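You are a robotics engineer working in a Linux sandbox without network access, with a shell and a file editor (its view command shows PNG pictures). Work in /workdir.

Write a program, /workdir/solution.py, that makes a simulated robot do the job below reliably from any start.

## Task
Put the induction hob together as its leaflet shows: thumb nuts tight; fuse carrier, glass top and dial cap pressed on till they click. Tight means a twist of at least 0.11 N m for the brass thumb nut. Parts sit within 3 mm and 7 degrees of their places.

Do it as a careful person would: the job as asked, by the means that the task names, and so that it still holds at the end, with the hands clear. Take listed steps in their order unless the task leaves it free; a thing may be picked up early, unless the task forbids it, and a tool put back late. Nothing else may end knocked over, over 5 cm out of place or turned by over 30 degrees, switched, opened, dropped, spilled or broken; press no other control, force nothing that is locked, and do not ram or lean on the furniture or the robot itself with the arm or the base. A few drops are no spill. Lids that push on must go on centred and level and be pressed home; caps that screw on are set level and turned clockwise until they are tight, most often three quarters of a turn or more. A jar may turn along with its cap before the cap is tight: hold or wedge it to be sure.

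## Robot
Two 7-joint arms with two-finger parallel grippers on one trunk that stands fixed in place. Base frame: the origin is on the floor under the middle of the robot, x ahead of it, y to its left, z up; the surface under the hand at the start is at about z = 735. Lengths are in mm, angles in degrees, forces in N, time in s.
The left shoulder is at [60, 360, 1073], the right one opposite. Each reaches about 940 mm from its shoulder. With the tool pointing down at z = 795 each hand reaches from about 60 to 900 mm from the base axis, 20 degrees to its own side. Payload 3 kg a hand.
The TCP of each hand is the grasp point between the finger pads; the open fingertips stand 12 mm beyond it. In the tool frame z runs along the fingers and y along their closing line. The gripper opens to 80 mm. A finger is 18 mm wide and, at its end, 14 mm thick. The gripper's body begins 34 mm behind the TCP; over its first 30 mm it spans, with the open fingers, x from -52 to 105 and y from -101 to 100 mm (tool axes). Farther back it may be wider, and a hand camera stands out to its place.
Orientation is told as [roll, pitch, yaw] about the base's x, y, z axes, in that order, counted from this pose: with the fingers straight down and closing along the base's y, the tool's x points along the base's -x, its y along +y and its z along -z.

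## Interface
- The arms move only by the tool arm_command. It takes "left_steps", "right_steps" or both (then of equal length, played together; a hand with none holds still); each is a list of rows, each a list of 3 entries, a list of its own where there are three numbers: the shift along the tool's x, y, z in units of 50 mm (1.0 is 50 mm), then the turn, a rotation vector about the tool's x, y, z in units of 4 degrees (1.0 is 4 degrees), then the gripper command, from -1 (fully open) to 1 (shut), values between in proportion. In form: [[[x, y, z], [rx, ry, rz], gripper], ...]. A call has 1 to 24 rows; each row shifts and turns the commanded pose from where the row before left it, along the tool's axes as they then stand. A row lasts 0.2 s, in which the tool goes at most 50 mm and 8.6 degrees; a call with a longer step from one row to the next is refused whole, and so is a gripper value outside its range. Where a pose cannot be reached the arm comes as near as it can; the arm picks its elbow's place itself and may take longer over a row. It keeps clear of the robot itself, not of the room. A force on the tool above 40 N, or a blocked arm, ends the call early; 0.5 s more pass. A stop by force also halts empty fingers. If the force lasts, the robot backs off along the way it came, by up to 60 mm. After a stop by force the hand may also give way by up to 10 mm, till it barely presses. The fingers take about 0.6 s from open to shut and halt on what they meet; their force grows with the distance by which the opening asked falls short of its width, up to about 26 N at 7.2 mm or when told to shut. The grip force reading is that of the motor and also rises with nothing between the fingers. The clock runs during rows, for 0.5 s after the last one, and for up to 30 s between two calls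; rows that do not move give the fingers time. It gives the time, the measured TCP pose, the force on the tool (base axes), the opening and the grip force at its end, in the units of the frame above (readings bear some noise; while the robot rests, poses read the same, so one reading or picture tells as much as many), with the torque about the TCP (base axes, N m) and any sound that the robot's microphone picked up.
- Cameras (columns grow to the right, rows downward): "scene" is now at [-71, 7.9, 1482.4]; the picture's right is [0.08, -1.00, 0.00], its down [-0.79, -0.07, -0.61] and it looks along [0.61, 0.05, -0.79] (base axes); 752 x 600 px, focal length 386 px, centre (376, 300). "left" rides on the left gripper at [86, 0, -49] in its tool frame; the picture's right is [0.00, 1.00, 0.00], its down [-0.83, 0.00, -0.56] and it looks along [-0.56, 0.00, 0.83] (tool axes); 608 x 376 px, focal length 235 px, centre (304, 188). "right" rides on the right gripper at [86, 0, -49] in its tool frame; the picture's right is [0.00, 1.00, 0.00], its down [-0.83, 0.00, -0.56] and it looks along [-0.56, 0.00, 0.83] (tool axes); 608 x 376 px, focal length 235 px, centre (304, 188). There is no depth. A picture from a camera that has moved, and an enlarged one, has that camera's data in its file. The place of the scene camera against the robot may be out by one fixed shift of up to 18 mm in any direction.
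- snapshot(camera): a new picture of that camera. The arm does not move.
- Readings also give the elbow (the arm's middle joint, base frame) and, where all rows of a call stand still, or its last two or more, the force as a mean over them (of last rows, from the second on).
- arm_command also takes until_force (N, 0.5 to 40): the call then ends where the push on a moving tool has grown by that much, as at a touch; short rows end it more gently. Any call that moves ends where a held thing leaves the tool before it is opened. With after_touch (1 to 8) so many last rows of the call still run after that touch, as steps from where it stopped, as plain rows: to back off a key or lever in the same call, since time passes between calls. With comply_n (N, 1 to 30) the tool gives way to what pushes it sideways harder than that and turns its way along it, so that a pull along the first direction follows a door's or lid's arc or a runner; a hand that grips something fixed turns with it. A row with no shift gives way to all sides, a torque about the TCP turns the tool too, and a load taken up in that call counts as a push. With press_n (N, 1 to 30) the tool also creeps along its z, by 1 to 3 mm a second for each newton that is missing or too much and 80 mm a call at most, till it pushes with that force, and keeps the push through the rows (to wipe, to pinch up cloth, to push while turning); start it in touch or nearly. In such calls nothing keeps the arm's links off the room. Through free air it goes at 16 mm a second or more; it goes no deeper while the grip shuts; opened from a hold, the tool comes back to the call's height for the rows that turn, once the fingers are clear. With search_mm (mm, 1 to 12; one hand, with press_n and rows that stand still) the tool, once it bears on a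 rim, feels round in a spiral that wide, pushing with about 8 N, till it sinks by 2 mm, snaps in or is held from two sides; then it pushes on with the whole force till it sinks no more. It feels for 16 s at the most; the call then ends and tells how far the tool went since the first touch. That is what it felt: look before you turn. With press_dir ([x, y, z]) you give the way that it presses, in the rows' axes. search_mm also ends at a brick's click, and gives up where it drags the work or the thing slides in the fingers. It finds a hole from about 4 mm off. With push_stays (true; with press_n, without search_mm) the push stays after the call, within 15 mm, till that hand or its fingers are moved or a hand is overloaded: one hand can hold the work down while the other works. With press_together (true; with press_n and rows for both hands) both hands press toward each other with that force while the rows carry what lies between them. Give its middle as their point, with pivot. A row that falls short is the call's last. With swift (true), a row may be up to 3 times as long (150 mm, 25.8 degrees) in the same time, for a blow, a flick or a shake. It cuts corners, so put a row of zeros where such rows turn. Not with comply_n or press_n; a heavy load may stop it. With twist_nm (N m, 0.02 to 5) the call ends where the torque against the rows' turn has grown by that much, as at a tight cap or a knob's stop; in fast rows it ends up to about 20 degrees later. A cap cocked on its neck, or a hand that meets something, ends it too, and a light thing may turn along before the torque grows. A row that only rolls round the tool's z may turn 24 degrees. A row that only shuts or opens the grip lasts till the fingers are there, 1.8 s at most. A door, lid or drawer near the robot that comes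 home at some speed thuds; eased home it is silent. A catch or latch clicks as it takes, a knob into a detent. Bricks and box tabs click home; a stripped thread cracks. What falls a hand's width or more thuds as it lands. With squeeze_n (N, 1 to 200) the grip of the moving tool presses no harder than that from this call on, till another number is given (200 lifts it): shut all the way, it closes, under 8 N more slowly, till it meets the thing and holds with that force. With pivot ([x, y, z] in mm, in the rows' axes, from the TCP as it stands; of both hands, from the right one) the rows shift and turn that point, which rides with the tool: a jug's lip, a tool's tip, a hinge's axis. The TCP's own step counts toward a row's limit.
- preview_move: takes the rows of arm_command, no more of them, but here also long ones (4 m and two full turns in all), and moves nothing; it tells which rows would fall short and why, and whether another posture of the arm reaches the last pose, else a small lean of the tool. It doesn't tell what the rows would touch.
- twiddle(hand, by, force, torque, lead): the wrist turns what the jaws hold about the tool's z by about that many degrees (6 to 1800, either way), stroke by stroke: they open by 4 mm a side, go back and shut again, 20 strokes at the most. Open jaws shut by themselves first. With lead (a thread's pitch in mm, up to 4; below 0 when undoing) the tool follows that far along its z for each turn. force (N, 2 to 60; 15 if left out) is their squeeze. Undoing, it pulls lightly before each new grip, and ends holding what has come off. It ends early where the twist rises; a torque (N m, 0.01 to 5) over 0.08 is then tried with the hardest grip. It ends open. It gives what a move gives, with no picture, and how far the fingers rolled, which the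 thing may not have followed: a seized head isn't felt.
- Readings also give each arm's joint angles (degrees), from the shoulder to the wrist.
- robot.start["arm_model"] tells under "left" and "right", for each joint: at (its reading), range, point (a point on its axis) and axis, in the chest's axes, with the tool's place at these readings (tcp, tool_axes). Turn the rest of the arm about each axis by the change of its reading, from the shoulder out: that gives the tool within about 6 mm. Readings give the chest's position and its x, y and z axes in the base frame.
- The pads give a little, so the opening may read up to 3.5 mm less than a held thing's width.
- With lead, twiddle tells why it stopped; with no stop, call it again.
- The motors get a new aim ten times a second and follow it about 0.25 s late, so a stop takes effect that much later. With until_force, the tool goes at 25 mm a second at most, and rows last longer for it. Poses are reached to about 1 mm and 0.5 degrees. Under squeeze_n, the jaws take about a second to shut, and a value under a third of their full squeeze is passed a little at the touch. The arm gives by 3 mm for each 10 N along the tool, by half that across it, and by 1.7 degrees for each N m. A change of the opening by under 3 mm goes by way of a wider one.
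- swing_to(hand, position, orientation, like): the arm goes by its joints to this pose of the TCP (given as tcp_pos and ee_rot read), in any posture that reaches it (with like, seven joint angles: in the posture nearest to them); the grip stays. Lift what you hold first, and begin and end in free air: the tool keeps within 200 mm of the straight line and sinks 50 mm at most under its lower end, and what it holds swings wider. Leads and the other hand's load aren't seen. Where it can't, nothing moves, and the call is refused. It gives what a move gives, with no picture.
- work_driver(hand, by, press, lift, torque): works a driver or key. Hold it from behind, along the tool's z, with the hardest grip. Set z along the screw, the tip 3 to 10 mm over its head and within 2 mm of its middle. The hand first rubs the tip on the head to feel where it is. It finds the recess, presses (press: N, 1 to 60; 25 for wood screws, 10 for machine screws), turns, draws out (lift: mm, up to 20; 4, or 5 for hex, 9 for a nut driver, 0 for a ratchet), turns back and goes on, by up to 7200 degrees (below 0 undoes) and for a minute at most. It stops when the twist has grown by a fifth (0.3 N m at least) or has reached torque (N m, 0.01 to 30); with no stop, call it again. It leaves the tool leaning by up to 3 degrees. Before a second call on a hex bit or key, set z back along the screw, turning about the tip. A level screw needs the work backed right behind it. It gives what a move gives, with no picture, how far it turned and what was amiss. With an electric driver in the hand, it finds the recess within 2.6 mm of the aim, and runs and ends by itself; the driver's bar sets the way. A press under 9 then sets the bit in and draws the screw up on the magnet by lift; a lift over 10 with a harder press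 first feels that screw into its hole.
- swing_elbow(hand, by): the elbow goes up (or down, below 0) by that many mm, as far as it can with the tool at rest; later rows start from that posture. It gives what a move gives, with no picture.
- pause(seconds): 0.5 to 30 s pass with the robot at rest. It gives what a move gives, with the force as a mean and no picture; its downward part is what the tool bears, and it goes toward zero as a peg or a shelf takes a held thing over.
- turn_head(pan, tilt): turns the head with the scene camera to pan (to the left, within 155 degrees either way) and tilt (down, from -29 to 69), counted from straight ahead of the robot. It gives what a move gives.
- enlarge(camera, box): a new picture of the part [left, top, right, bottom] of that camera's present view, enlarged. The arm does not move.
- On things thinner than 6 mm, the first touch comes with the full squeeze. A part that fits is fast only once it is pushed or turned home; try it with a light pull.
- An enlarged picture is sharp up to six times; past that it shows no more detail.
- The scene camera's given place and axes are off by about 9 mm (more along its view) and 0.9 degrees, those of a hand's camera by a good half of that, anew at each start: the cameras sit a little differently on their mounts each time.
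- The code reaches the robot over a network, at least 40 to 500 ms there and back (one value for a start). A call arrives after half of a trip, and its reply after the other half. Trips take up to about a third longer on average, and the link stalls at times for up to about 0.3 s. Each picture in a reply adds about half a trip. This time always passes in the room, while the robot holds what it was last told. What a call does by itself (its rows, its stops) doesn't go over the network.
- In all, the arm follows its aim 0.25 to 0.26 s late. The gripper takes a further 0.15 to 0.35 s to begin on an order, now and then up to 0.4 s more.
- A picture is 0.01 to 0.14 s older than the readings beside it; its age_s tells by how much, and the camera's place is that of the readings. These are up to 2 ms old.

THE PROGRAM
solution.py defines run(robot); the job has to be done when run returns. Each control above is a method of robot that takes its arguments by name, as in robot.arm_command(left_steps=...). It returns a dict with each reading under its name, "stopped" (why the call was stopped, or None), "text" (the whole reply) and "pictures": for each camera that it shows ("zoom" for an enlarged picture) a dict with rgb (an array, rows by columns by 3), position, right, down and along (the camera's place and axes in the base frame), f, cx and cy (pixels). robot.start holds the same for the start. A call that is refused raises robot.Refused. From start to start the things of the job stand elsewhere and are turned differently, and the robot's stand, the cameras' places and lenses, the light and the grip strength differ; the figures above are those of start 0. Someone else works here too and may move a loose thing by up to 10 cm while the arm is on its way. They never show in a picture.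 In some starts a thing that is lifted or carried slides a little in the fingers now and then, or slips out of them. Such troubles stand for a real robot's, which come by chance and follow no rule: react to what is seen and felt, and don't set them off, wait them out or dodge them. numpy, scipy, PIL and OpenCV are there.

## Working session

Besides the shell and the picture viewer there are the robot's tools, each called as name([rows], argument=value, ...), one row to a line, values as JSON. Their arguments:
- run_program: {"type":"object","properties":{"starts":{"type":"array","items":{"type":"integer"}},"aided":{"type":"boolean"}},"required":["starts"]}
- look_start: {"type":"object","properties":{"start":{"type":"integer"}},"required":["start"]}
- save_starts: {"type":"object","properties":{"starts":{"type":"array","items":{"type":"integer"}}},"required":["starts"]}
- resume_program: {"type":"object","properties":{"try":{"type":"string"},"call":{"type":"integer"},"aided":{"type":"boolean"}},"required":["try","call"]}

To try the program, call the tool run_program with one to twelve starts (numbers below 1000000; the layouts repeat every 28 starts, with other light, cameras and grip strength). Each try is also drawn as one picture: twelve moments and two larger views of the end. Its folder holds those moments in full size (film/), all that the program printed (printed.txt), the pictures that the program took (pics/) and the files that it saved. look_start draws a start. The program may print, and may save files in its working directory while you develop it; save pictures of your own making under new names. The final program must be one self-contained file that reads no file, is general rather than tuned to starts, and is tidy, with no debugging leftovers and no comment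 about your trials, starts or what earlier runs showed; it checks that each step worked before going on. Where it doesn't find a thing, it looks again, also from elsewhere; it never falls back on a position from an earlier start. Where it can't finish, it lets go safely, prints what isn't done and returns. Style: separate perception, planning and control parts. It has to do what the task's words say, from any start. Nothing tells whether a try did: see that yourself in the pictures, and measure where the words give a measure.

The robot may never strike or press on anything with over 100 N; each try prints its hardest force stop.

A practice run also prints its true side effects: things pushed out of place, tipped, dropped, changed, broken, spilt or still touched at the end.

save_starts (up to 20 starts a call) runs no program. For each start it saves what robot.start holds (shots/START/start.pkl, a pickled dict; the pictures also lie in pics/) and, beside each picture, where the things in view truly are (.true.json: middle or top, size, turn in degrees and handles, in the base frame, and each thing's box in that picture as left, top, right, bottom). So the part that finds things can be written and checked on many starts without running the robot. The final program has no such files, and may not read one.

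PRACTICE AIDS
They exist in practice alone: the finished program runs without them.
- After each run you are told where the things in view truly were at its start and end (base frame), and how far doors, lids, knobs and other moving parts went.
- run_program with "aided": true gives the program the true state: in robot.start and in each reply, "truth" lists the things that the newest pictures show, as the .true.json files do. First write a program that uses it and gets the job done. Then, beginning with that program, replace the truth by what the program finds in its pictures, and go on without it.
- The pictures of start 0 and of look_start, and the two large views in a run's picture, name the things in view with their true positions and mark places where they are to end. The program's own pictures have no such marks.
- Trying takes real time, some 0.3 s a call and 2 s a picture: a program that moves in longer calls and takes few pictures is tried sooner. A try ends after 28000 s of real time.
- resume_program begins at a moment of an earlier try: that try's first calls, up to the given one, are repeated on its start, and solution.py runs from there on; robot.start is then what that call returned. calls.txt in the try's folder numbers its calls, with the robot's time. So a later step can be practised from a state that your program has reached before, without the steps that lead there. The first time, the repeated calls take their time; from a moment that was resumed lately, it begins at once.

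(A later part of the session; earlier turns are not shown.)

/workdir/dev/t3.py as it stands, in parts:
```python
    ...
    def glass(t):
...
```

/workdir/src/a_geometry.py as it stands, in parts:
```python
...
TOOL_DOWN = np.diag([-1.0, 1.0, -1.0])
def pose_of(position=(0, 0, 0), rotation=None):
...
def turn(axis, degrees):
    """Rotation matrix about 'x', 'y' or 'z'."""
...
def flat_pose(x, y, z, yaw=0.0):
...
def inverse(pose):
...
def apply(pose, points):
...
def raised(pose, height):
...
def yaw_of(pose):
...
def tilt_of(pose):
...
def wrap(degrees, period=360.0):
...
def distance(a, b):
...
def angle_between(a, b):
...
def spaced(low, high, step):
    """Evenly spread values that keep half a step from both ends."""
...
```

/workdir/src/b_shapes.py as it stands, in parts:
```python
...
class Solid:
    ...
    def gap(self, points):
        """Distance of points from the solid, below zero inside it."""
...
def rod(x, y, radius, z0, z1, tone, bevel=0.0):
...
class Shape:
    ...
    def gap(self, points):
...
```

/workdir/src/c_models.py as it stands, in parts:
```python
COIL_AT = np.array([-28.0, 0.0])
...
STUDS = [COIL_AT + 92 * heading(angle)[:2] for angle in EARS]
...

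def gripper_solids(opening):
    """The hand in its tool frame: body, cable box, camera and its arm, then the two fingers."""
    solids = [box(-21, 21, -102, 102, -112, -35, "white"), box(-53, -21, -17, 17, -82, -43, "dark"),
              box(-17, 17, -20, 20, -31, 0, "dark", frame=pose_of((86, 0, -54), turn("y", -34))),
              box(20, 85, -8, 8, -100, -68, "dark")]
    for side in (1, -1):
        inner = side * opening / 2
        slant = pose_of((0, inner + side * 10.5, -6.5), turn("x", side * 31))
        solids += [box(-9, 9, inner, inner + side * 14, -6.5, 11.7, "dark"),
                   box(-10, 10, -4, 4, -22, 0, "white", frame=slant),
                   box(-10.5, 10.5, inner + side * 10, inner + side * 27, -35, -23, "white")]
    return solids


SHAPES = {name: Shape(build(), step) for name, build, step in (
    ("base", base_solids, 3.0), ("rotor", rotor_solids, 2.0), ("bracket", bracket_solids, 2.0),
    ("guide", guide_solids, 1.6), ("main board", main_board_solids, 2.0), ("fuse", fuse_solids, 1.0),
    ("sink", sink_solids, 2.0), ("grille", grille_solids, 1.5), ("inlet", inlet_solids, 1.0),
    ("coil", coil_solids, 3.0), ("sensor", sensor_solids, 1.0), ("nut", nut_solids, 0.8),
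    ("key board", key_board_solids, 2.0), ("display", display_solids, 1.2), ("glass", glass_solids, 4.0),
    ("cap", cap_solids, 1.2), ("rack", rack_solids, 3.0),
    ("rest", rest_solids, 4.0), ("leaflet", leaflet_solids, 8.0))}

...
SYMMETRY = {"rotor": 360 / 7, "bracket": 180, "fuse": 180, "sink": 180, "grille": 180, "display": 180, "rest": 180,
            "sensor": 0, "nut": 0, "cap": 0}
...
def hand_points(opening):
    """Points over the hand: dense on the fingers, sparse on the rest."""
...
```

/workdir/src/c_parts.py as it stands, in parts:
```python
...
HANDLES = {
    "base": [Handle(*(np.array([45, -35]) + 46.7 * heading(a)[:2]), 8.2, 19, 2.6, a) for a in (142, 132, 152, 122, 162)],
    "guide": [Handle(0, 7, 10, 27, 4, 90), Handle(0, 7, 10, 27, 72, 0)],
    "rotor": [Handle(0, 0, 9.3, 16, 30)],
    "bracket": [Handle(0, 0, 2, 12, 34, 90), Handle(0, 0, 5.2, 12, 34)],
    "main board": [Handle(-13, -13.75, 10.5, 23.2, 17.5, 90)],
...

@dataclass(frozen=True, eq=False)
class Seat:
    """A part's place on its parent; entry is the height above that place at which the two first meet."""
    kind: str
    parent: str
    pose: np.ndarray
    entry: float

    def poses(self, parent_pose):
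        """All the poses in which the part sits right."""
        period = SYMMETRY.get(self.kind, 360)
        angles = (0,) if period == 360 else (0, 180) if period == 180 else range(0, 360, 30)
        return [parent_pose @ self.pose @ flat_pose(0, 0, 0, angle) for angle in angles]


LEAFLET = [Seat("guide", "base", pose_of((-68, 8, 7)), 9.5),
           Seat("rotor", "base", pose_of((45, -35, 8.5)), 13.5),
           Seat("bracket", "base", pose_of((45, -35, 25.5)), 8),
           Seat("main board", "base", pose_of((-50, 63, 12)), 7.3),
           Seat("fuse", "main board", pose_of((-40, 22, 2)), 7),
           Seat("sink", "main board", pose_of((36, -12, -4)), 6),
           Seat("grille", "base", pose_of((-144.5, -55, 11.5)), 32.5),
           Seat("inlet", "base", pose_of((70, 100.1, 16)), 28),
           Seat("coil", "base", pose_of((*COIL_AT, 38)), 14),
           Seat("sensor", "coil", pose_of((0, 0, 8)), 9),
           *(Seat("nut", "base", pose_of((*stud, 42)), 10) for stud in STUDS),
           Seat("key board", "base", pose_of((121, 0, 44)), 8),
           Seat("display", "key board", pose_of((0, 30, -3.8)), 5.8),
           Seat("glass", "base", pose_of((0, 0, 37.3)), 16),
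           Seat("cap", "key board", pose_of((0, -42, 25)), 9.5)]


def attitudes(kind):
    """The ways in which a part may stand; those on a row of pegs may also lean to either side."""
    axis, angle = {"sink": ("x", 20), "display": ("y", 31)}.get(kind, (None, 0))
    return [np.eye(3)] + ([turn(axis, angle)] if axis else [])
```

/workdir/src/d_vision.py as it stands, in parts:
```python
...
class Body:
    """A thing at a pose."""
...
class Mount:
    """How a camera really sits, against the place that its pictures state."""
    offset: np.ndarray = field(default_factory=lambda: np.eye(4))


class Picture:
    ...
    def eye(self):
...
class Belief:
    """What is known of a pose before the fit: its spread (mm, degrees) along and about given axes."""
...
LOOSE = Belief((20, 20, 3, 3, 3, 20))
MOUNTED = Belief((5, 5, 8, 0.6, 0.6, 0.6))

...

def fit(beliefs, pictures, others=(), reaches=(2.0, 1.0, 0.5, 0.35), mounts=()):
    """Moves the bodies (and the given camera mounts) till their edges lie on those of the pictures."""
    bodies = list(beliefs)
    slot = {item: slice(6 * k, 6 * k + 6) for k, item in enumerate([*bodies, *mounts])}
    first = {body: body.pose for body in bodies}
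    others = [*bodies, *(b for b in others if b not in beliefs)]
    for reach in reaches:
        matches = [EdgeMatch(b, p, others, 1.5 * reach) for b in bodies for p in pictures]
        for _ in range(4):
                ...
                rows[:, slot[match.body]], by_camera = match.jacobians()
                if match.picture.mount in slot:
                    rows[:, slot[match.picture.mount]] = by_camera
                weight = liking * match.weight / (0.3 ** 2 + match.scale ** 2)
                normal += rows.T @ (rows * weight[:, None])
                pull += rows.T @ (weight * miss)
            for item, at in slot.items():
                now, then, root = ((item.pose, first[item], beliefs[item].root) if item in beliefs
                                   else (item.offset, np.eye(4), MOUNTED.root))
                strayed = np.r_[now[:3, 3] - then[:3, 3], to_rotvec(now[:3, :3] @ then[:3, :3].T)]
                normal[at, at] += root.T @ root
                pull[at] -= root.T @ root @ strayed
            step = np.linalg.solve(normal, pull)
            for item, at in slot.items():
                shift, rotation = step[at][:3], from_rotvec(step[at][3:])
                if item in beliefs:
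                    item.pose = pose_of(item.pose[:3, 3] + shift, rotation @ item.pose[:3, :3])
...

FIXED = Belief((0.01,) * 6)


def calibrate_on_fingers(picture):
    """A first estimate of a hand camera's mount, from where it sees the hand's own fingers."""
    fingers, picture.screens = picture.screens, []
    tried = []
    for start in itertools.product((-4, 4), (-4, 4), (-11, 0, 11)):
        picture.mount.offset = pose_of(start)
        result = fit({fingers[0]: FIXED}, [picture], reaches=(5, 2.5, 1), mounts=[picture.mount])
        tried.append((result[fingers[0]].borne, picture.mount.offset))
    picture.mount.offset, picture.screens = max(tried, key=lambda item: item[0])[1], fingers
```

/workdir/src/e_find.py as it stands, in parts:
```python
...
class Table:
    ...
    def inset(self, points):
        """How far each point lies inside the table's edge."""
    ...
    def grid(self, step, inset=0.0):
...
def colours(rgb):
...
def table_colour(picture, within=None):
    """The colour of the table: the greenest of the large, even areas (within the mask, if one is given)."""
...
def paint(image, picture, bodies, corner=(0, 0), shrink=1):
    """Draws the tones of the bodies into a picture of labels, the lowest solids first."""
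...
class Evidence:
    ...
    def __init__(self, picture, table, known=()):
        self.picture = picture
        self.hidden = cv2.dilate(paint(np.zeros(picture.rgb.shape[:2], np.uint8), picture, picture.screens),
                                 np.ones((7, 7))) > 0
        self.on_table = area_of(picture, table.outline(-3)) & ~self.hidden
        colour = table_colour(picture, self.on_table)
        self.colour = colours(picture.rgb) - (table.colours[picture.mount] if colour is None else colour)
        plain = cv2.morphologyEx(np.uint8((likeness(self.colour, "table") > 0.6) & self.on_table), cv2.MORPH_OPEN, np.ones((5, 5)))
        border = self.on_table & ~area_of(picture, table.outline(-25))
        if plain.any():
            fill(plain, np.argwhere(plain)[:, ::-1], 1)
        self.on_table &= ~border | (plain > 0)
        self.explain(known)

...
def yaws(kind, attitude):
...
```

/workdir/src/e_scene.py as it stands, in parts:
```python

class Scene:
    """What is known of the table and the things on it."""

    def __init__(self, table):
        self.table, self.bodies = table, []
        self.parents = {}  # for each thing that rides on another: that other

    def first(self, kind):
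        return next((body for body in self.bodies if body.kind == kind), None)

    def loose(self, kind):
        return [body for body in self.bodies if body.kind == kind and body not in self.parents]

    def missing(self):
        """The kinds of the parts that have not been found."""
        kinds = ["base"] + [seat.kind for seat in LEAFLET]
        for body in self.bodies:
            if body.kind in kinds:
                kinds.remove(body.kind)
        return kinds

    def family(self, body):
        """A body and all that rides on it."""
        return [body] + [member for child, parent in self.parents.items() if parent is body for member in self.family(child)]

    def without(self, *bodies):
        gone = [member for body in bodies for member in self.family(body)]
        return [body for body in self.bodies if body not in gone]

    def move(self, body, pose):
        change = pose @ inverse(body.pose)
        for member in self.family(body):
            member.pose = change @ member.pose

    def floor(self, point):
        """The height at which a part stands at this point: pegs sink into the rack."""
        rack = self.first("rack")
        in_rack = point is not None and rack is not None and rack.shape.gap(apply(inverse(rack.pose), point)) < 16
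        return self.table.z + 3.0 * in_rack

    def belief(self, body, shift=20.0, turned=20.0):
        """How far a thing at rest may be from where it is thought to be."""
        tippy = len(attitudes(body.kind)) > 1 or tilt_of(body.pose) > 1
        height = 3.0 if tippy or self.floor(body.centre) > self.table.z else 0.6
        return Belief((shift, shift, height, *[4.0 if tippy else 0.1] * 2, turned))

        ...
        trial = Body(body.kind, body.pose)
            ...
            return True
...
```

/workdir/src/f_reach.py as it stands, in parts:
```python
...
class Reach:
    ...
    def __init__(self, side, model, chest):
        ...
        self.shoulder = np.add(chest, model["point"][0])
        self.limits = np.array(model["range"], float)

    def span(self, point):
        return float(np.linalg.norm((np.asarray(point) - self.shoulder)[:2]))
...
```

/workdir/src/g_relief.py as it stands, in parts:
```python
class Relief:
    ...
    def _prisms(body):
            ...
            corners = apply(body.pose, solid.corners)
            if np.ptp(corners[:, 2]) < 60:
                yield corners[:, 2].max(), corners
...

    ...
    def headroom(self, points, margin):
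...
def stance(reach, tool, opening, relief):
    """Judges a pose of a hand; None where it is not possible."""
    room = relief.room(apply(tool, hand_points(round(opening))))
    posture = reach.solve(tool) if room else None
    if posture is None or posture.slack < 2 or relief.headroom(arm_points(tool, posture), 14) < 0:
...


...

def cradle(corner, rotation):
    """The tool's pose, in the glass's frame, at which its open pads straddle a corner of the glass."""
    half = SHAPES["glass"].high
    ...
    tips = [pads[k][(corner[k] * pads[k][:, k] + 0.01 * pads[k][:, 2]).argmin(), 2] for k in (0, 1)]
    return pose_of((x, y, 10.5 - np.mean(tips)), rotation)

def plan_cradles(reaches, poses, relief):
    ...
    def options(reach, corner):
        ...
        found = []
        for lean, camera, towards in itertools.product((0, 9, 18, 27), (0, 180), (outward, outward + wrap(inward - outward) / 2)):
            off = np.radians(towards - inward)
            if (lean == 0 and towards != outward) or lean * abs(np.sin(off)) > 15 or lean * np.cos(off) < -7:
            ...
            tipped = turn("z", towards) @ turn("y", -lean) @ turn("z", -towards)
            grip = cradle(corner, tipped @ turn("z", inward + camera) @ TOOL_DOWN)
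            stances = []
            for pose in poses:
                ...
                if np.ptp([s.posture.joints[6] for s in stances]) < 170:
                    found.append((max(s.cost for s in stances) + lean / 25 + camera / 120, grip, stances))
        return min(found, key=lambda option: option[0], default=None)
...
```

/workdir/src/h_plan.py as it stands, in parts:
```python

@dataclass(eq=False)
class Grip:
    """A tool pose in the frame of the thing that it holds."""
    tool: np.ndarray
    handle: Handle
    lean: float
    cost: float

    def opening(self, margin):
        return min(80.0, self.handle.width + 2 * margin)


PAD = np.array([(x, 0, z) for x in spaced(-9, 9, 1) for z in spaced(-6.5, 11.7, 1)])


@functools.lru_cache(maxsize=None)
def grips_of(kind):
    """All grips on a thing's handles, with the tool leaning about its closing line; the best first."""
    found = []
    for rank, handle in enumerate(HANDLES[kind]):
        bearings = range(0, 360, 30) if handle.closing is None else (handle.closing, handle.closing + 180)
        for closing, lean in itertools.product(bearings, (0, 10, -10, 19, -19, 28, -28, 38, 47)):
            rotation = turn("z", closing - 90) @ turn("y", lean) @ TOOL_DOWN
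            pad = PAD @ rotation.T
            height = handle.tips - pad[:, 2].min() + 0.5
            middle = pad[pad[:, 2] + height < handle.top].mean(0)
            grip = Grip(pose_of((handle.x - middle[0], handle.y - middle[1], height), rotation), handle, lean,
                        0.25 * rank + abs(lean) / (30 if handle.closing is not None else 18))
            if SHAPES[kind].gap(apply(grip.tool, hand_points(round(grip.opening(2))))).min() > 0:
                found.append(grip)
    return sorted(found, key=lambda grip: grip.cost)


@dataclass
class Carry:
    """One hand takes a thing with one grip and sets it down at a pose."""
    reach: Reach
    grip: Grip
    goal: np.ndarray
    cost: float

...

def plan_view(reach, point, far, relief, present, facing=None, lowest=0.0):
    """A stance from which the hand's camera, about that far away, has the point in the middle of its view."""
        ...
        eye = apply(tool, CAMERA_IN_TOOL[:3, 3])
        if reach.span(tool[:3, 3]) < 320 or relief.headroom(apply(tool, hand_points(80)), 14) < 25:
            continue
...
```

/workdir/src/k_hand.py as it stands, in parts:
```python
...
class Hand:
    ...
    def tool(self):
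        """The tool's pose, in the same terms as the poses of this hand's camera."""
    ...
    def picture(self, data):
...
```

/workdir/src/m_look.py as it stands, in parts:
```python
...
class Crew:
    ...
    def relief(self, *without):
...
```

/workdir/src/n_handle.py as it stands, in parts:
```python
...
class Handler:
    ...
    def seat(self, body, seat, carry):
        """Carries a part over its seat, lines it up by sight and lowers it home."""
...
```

```bash
cd /workdir; python3 - <<'E'
def edit(f,*pairs):
    s=open(f).read()
    for a,b in pairs:
        assert a in s,(f,a[:70]); s=s.replace(a,b)
    open(f,'w').write(s)
edit('src/e_find.py',
('''        colour = table_colour(picture, self.on_table)
        self.colour = colours(picture.rgb) - (table.colours[picture.mount] if colour is None else colour)
''','''        bare = self.on_table & (paint(np.zeros(self.hidden.shape, np.uint8), picture, known) == 0)
        colour = table_colour(picture, bare)
        if colour is not None and (bare.mean() > 0.1 or picture.mount.table is None):
            picture.mount.table = colour
        self.colour = colours(picture.rgb) - (picture.mount.table if picture.mount.table is not None else (0, 0, 5))
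'''))
edit('src/d_vision.py',
('''    """How a camera really sits, against the place that its pictures state."""
    offset: np.ndarray = field(default_factory=lambda: np.eye(4))
''','''    """How a camera really sits, against the place that its pictures state, and the table's colour as it sees it."""
    offset: np.ndarray = field(default_factory=lambda: np.eye(4))
    table: np.ndarray = None
'''),
('''def fit(beliefs, pictures, others=(), reaches=(2.0, 1.0, 0.5, 0.35), mounts=()):''','''def fit(beliefs, pictures, others=(), reaches=(2.0, 1.0, 0.5, 0.35), mounts=(), mounted=MOUNTED):'''),
("(item.offset, np.eye(4), MOUNTED.root)","(item.offset, np.eye(4), mounted.root)"),
("mounts=[picture.mount])\n        tried","mounts=[picture.mount],\n                     mounted=Belief((5, 5, 8, 0.02, 0.02, 0.1)))\n        tried"),
('''


FIXED = Belief((0.01,) * 6)


def calibrate_on''','''

def calibrate_on'''),
("MOUNTED = Belief","FIXED = Belief((0.01,) * 6)\nMOUNTED = Belief"))
edit('src/c_models.py',
('''def gripper_solids(''','''def column_solids():
    """The robot's arm up to its shoulder."""
    return [rod(0, 0, 100, 0, 420, "white")]


def ring_solids():
    """The ring printed on the glass: an edge with no other near it."""
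    return [rod(-28, 0, 82.6, 30.1, 30.5, "glass")]


def gripper_solids('''),
('''("leaflet", leaflet_solids, 8.0))}''','''("leaflet", leaflet_solids, 8.0), ("column", column_solids, 30.0),
    ("ring", ring_solids, 4.0))}'''))
s=open('src/c_parts.py').read()
a=s.index('@dataclass(frozen=True, eq=False)\nclass Seat')
s=s[:a]+'''@dataclass(frozen=True, eq=False)
class Seat:
    """A part's place on its parent."""
    kind: str
    parent: str
    pose: np.ndarray
    entry: float  # the height above that place at which the two first meet
    fastening: str = None  # "click" or "thread"

    @property
    def lean(self):
        """How far the tool may lean while it puts the part on."""
        return {"thread": 0, "click": 19}.get(self.fastening, 28)

    def poses(self, parent_pose):
        """All the poses in which the part sits right."""
        period = SYMMETRY.get(self.kind, 360)
        angles = (0,) if period == 360 else (0, 180) if period == 180 else range(0, 360, 30)
        return [parent_pose @ self.pose @ flat_pose(0, 0, 0, angle) for angle in angles]

    def nearest(self, parent_pose, pose):
        """Of the poses in which the part sits right, the one nearest to the given pose."""
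        place, period = parent_pose @ self.pose, SYMMETRY.get(self.kind, 360)
        yaw = yaw_of(inverse(place) @ pose)
        return place @ flat_pose(0, 0, 0, yaw if period < 90 else yaw - wrap(yaw, period))


LEAFLET = [Seat("guide", "base", pose_of((-68, 8, 7)), 9.5),
           Seat("rotor", "base", pose_of((45, -35, 8.5)), 13.5),
           Seat("bracket", "base", pose_of((45, -35, 25.5)), 8),
           Seat("main board", "base", pose_of((-50, 63, 12)), 7.3),
           Seat("fuse", "main board", pose_of((-40, 22, 2)), 7, "click"),
           Seat("sink", "main board", pose_of((36, -12, -4)), 6),
           Seat("grille", "base", pose_of((-144.5, -55, 11.5)), 32.5),
           Seat("inlet", "base", pose_of((70, 100.1, 16)), 28),
           Seat("coil", "base", pose_of((*COIL_AT, 38)), 14),
           Seat("sensor", "coil", pose_of((0, 0, 8)), 9),
           *(Seat("nut", "base", pose_of((*stud, 42)), 10, "thread") for stud in STUDS),
           Seat("key board", "base", pose_of((121, 0, 44)), 8),
           Seat("display", "key board", pose_of((0, 30, -3.8)), 5.8),
           Seat("glass", "base", pose_of((0, 0, 37.3)), 16, "click"),
           Seat("cap", "key board", pose_of((0, -42, 25)), 9.5, "click")]


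def attitudes(kind):
    """The ways in which a part may stand; those on a row of pegs may also lean to either side."""
    axis, angle = {"sink": ("x", 20), "display": ("y", 31)}.get(kind, (None, 0))
    return [np.eye(3)] + ([turn(axis, angle)] if axis else [])


def lookalikes(kind):
    """The changes of pose after which a part looks much the same."""
    if kind == "sink":
        return [pose_of((pitch, 0, 0)) for pitch in (-7.7, 7.7)]
    return [flat_pose(0, 0, 0, 180)] if kind in ("inlet", "guide") else []
'''
open('src/c_parts.py','w').write(s)

open('src/e_scene.py','w').write('''

class Scene:
    """What is known of the table and the things on it."""

    def __init__(self, table):
        self.table, self.bodies = table, []
        self.parents = {}  # for each part that has been put on: the thing that it rides on

    def first(self, kind):
        return next((body for body in self.bodies if body.kind == kind), None)

    def loose(self, *kinds):
        """The parts that have not been put on yet; of all kinds if none is given."""
        kinds = kinds or [seat.kind for seat in LEAFLET if seat.kind != "glass"]
        return [body for body in self.bodies if body.kind in kinds and body not in self.parents]

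    def missing(self):
        """The kinds of the parts that have not been found."""
        kinds = ["base"] + [seat.kind for seat in LEAFLET]
        for body in self.bodies:
            if body.kind in kinds:
                kinds.remove(body.kind)
        return kinds

    def family(self, body):
        """A body and all that rides on it."""
        children = [child for child, parent in self.parents.items() if parent is body]
        return [body] + [member for child in children for member in self.family(child)]

    def without(self, *bodies):
        gone = [member for body in bodies for member in self.family(body)]
        return [body for body in self.bodies if body not in gone]

    def move(self, body, pose):
        change = pose @ inverse(body.pose)
        for member in self.family(body):
            member.pose = change @ member.pose

    def floor(self, point):
        """The height at which a thing would stand at this point; pegs sink into the rack."""
        heights = [self.table.z]
        for kind, height in (("rack", 3), ("glass", 30.5), ("base", 7)) if point is not None else ():
            body = self.first(kind)
            if body and np.all(np.abs(apply(inverse(body.pose), point)[:2]) < body.shape.high[:2]):
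                heights.append(body.pose[2, 3] + height)
        return max(heights)

    def belief(self, body, shift=20.0, turned=20.0):
        """How far a thing at rest may be from where it is thought to be."""
        tippy = len(attitudes(body.kind)) > 1 or tilt_of(body.pose) > 1
        height = 3.0 if tippy or body.pose[2, 3] > self.table.z + 1 else 0.3
        return Belief((shift, shift, height, *[4.0 if tippy else 0.1] * 2, turned))

    def trial(self, body, pose, pictures, belief, reaches=(3, 1.5, 0.7, 0.4)):
        """Fits a body, starting from a pose: the share of its edges that are borne out, and the pose found."""
        trial = Body(body.kind, pose)
        result = fit({trial: belief}, pictures, [other for other in self.bodies if other is not body], reaches)[trial]
        return result.borne if result.seen > 0.04 else 0.0, trial.pose

    def refit(self, body, pictures, belief, reaches=(3, 1.5, 0.7, 0.4), least=0.42, starts=()):
        """Fits a body anew, also from other starts; it and its riders take the best pose if that is borne out."""
        borne, pose = self.trial(body, body.pose, pictures, belief, reaches)
        for start in starts:
            other = self.trial(body, start, pictures, belief, reaches)
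            borne, pose = other if other[0] > borne + 0.02 else (borne, pose)
        if borne > least:
            self.move(body, pose)
        return borne > least
''')

edit('src/f_reach.py',
('''        self.limits = np.array(model["range"], float)
''','''        self.limits = np.array(model["range"], float)
        self.barred = []  # poses that the arm has turned out not to reach
'''))
edit('src/g_relief.py',
("            if np.ptp(corners[:, 2]) < 60:","            if np.ptp(corners[:, 2]) < 60 or solid.round:"),
('''    room = relief.room(apply(tool, hand_points(round(opening))))
''','''    if reach.span(tool[:3, 3]) > 915 or any(distance(tool, bar) < 50 and angle_between(tool, bar) < 25 for bar in reach.barred):
        return None
    room = relief.room(apply(tool, hand_points(round(opening))))
'''),
('''def cradle(corner, rotation):
    """The tool's pose, in the glass's frame, at which its open pads straddle a corner of the glass."""''',
'''def cradle(corner, rotation, height):
    """The tool's pose, in the glass's frame, at which its open pads straddle a corner down to that height."""'''),
("10.5 - np.mean(tips)","height - np.mean(tips)"),
('''        for lean, camera, towards in itertools.product((0, 9, 18, 27), (0, 180), (outward, outward + wrap(inward - outward) / 2)):
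''','''        ways = (outward, outward + wrap(inward - outward) / 2)
        for height, camera, lean, towards in itertools.product((10.5, 19), (0, 180), (0, 9, 18, 27), ways):
            cost = lean / 25 + camera / 120 + (height - 10.5) / 10
            if any(option[0] < cost + 0.4 for option in found):
                continue
'''),
("@ TOOL_DOWN)\n            stances = []","@ TOOL_DOWN, height)\n            stances = []"),
("max(s.cost for s in stances) + lean / 25 + camera / 120, grip","max(s.cost for s in stances) + cost, grip"))

s=open('src/h_plan.py').read()
tail=s[s.index('def plan_view'):]
tail=tail.replace("if reach.span(tool[:3, 3]) < 320 or relief.headroom","if relief.headroom")
open('src/h_plan.py','w').write('''

@dataclass(eq=False)
class Grip:
    """A tool pose in the frame of the thing that it holds.

    A thin thing may be met askew: the fingers turn it into line as they shut.
    """
    tool: np.ndarray
    handle: Handle
    lean: float
    skew: float
    cost: float

    @property
    def entry(self):
        """The tool's pose before the fingers shut."""
        middle = pose_of((self.handle.x, self.handle.y, 0))
        return middle @ flat_pose(0, 0, 0, self.skew) @ inverse(middle) @ self.tool

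    def opening(self, margin, skewed=True):
        skew = np.radians(abs(self.skew) * skewed)
        return min(80.0, self.handle.width / np.cos(skew) + 28 * np.tan(skew) + 2 * margin)


PAD = np.array([(x, 0, z) for x in spaced(-9, 9, 1) for z in spaced(-6.5, 11.7, 1)])


@functools.lru_cache(maxsize=None)
def grips_of(kind):
    """All grips on a thing's handles, with the tool leaning about its closing line; the best first."""
    found = []
    for rank, handle in enumerate(HANDLES[kind]):
        bearings = range(0, 360, 30) if handle.closing is None else (handle.closing, handle.closing + 180)
        skews = (0, 22, -22, 44, -44) if handle.width < 5 and kind != "base" else (0,)
        for closing, lean, skew in itertools.product(bearings, (0, 10, -10, 19, -19, 28, -28, 38, 47), skews):
            rotation = turn("z", closing - 90) @ turn("y", lean) @ TOOL_DOWN
            pad = PAD @ rotation.T
            height = handle.tips - pad[:, 2].min() + 0.5
            middle = pad[pad[:, 2] + height < handle.top].mean(0)
            cost = 0.25 * rank + abs(lean) / (30 if handle.closing is not None else 18) + abs(skew) / 15
            grip = Grip(pose_of((handle.x - middle[0], handle.y - middle[1], height), rotation), handle, lean, skew, cost)
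            if SHAPES[kind].gap(apply(grip.entry, hand_points(round(grip.opening(2))))).min() > 0:
                found.append(grip)
    return sorted(found, key=lambda grip: grip.cost)


def holds_of(reaches, kind, lean=90):
    """Each arm with each grip on a thing, the best grips first."""
    return [(reach, grip) for grip in grips_of(kind) if abs(grip.lean) <= lean for reach in reaches]


def taking(reach, grip, pose, relief):
    """The cost of taking a thing, and the opening to come with; None where it is not possible."""
    for margin, cost in ((6, 0), (3, 0.4)):
        found = stance(reach, pose @ grip.entry, grip.opening(margin), relief)
        if found:
            return found.cost + cost, grip.opening(margin)
    return None


def setting(reach, grip, goals, relief):
    """The cost of setting a thing down at the easiest of the goals, and that goal; None where it is not possible."""
    stances = [(stance(reach, raised(goal, grip.handle.short) @ grip.tool, grip.opening(2, False), relief), goal) for goal in goals]
    return min(((found.cost, goal) for found, goal in stances if found), key=lambda option: option[0], default=None)


def can_take(holds, pose, relief):
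    return any(taking(reach, grip, pose, relief) for reach, grip in holds)


@dataclass
class Carry:
    """One hand takes a thing with one grip and sets it down at a goal."""
    reach: Reach
    grip: Grip
    goal: np.ndarray
    cost: float


def plan_carry(holds, pose, goals, relief, later=None):
    """The cheapest carry from a pose (None for a thing in hand) to one of the goals; later is the relief there."""
    best = None
    for reach, grip in holds:
        if best and grip.cost + 0.4 > best.cost:
            break
        taken = (0.0,) if pose is None else taking(reach, grip, pose, relief)
        there = taken and setting(reach, grip, goals, later or relief)
        if there and (best is None or grip.cost + taken[0] + there[0] < best.cost):
            best = Carry(reach, grip, there[1], grip.cost + taken[0] + there[0])
    return best


def free_poses(shape, relief, yaws, price):
    """Poses on the table at which a shape has room, with unlike ones first by their price and their room."""
    table = relief.table
    spots = table.grid(12, 20)
    clear = cv2.distanceTransform(np.uint8(relief.tenths <= 0), cv2.DIST_L2, 5)
    hull = shape.hull[ConvexHull(shape.hull[:, :2]).vertices] * (1, 1, 0)
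    rim = np.linspace(hull, np.roll(hull, 1, 0), 1 + 48 // len(hull), endpoint=False).reshape(-1, 3)
    foot = np.vstack([rim, 0.8 * rim, 0.6 * rim, 0.35 * rim[::2], 0 * rim[:1]])
    rooms = []
    for yaw in yaws:
        points = spots[:, None] + foot @ turn("z", yaw).T
        cells = np.clip(np.round(apply(relief.to_cells, points)[..., :2]).astype(int), 0, np.subtract(clear.shape, 1))
        rooms.append(np.minimum(clear[cells[..., 0], cells[..., 1]], 2 * table.inset(points)).min(1))
    rooms = np.array(rooms)
    costs = np.where(rooms > 8, 30 / np.maximum(rooms, 1) + price(spots), np.inf)
    given = [[] for _ in yaws]
    for row, column in zip(*np.unravel_index(np.argsort(costs, axis=None), costs.shape)):
        if costs[row, column] == np.inf:
            return
        if all(np.linalg.norm(spots[column] - other) > 35 for other in given[row]):
            given[row].append(spots[column])
            yield flat_pose(*spots[column], yaws[row])


def spans_of(reaches, spots):
    return np.array([np.linalg.norm((spots - reach.shoulder)[:, :2], axis=1) for reach in reaches])


def plan_staging(kind, holds, pose, relief, later, onward):
    """A carry to a free place on the table from where one of the onward holds can take the thing."""
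    if pose is not None:
        holds = list(itertools.islice((hold for hold in holds if taking(*hold, pose, relief)), 10))

    def price(spots):
        spans = [spans_of({reach for reach, _ in group}, spots).min(0) for group in (holds, onward)]
        return sum(np.maximum(np.abs(span - 560) - 140, 0) / 60 for span in spans)

    period, carries = SYMMETRY.get(kind, 360), []
    poses = free_poses(SHAPES[kind], later, range(0, 360, 30 if period else 90), price) if holds and onward else ()
    for count, goal in enumerate(itertools.islice(poses, 400)):
        carry = plan_carry(holds, pose, [goal], relief, later)
        after = carry and plan_carry(onward, goal, [goal], later)
        if after:
            carries.append((carry.cost + after.cost + count / 60, carry))
        if len(carries) > 7:
            break
    return min(carries, key=lambda item: item[0], default=(0, None))[1]


def glass_on_rest(rest, shift, relief):
    """The pose of the glass when it is set down that far along its rest; one end may come to lie on the base."""
    half, bars = SHAPES["glass"].high, SHAPES["rest"].high
    corners = np.array([(1, 1, 0), (1, -1, 0), (-1, -1, 0), (-1, 1, 0)]) * (half - 1)
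    rim = np.linspace(corners, np.roll(corners, 1, 0), 200).reshape(-1, 3)
    hinge = rest @ pose_of((-np.sign(shift) * bars[0], 0, bars[2]))
    for tilt in np.arange(0, 6, 0.2):
        pose = hinge @ pose_of(rotation=turn("y", -np.sign(shift) * tilt)) @ inverse(hinge) @ rest @ pose_of((shift, 0, bars[2]))
        if relief.headroom(apply(pose, rim), 0) > -0.8:
            return pose
    return None


'''+tail)
E
```

```text
(no output)
```

```bash
cd /workdir && ls -la src dev && wc -l src/*.py dev/*.py && cat build.sh
```

```text
dev:
total 136
drwxr-xr-x  2 agent agent 4096 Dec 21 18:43 .
drwxr-xr-x 10 agent agent 4096 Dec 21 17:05 ..
-rw-r--r--  1 agent agent  830 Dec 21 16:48 cal0.py
-rw-r--r--  1 agent agent  898 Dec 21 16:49 cal1.py
-rw-r--r--  1 agent agent 1237 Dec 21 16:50 cal2.py
-rw-r--r--  1 agent agent  928 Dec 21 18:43 chk.py
-rw-r--r--  1 agent agent 2369 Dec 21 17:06 core.py
-rw-r--r--  1 agent agent  496 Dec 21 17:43 det0.py
-rw-r--r--  1 agent agent  393 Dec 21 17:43 det1.py
-rw-r--r--  1 agent agent 1995 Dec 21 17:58 det2.py
-rw-r--r--  1 agent agent  427 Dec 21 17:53 det3.py
-rw-r--r--  1 agent agent 1348 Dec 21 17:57 det4.py
-rw-r--r--  1 agent agent 2946 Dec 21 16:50 dims.py
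-rw-r--r--  1 agent agent 1327 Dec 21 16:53 hand.py
-rw-r--r--  1 agent agent 4445 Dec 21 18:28 harness.py
-rw-r--r--  1 agent agent  854 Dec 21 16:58 iktest.py
-rw-r--r--  1 agent agent 3844 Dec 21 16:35 lib0.py
-rw-r--r--  1 agent agent  745 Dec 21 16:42 mont.py
-rw-r--r--  1 agent agent  190 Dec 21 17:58 par.sh
-rw-r--r--  1 agent agent  957 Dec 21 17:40 prep.py
-rw-r--r--  1 agent agent  718 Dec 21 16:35 reachstat.py
-rw-r--r--  1 agent agent 2711 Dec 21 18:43 rp.py
-rw-r--r--  1 agent agent 2311 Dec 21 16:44 sfm.py
-rw-r--r--  1 agent agent 3518 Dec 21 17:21 survey.py
-rw-r--r--  1 agent agent 2478 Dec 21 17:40 sv.py
-rw-r--r--  1 agent agent 1952 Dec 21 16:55 t1.py
-rw-r--r--  1 agent agent 1062 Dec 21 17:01 t2.py
-rw-r--r--  1 agent agent 2287 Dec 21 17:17 t3.py
-rw-r--r--  1 agent agent 1243 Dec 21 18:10 t4.py
-rw-r--r--  1 agent agent  347 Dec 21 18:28 t5.py
-rw-r--r--  1 agent agent 1305 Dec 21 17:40 tones.py
-rw-r--r--  1 agent agent 1498 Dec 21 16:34 topview.py
-rw-r--r--  1 agent agent 2687 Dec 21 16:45 tri.py

src:
total 132
drwxr-xr-x  2 agent agent  4096 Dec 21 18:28 .
drwxr-xr-x 10 agent agent  4096 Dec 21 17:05 ..
-rw-r--r--  1 agent agent  3023 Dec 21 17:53 a_geometry.py
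-rw-r--r--  1 agent agent  9227 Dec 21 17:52 b_shapes.py
-rw-r--r--  1 agent agent  8301 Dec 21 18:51 c_models.py
-rw-r--r--  1 agent agent  4018 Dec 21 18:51 c_parts.py
-rw-r--r--  1 agent agent 10236 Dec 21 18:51 d_vision.py
-rw-r--r--  1 agent agent 18165 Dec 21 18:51 e_find.py
-rw-r--r--  1 agent agent  3326 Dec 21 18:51 e_scene.py
-rw-r--r--  1 agent agent  6013 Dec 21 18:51 f_reach.py
-rw-r--r--  1 agent agent  6684 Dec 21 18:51 g_relief.py
-rw-r--r--  1 agent agent  9715 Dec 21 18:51 h_plan.py
-rw-r--r--  1 agent agent  7383 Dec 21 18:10 k_hand.py
-rw-r--r--  1 agent agent  2602 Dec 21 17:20 l_pair.py
-rw-r--r--  1 agent agent  6801 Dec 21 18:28 m_look.py
-rw-r--r--  1 agent agent  5619 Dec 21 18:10 n_handle.py
   110 src/a_geometry.py
   176 src/b_shapes.py
   178 src/c_models.py
    87 src/c_parts.py
   221 src/d_vision.py
   330 src/e_find.py
    69 src/e_scene.py
   109 src/f_reach.py
   137 src/g_relief.py
   197 src/h_plan.py
   151 src/k_hand.py
    60 src/l_pair.py
   135 src/m_look.py
   113 src/n_handle.py
    11 dev/cal0.py
    11 dev/cal1.py
    14 dev/cal2.py
    12 dev/chk.py
    29 dev/core.py
     7 dev/det0.py
    10 dev/det1.py
    26 dev/det2.py
     6 dev/det3.py
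    17 dev/det4.py
    55 dev/dims.py
    17 dev/hand.py
    54 dev/harness.py
    10 dev/iktest.py
    68 dev/lib0.py
    16 dev/mont.py
    11 dev/prep.py
     9 dev/reachstat.py
    38 dev/rp.py
    39 dev/sfm.py
    54 dev/survey.py
    43 dev/sv.py
    27 dev/t1.py
    15 dev/t2.py
    35 dev/t3.py
    17 dev/t4.py
     6 dev/t5.py
    24 dev/tones.py
    28 dev/topview.py
    28 dev/tri.py
  2810 total
#!/bin/sh
# usage: build.sh [extra files appended after the modules]
cd /workdir; cat src/*.py "$@" > solution.py; python3 -m py_compile solution.py && wc -l solution.py
```

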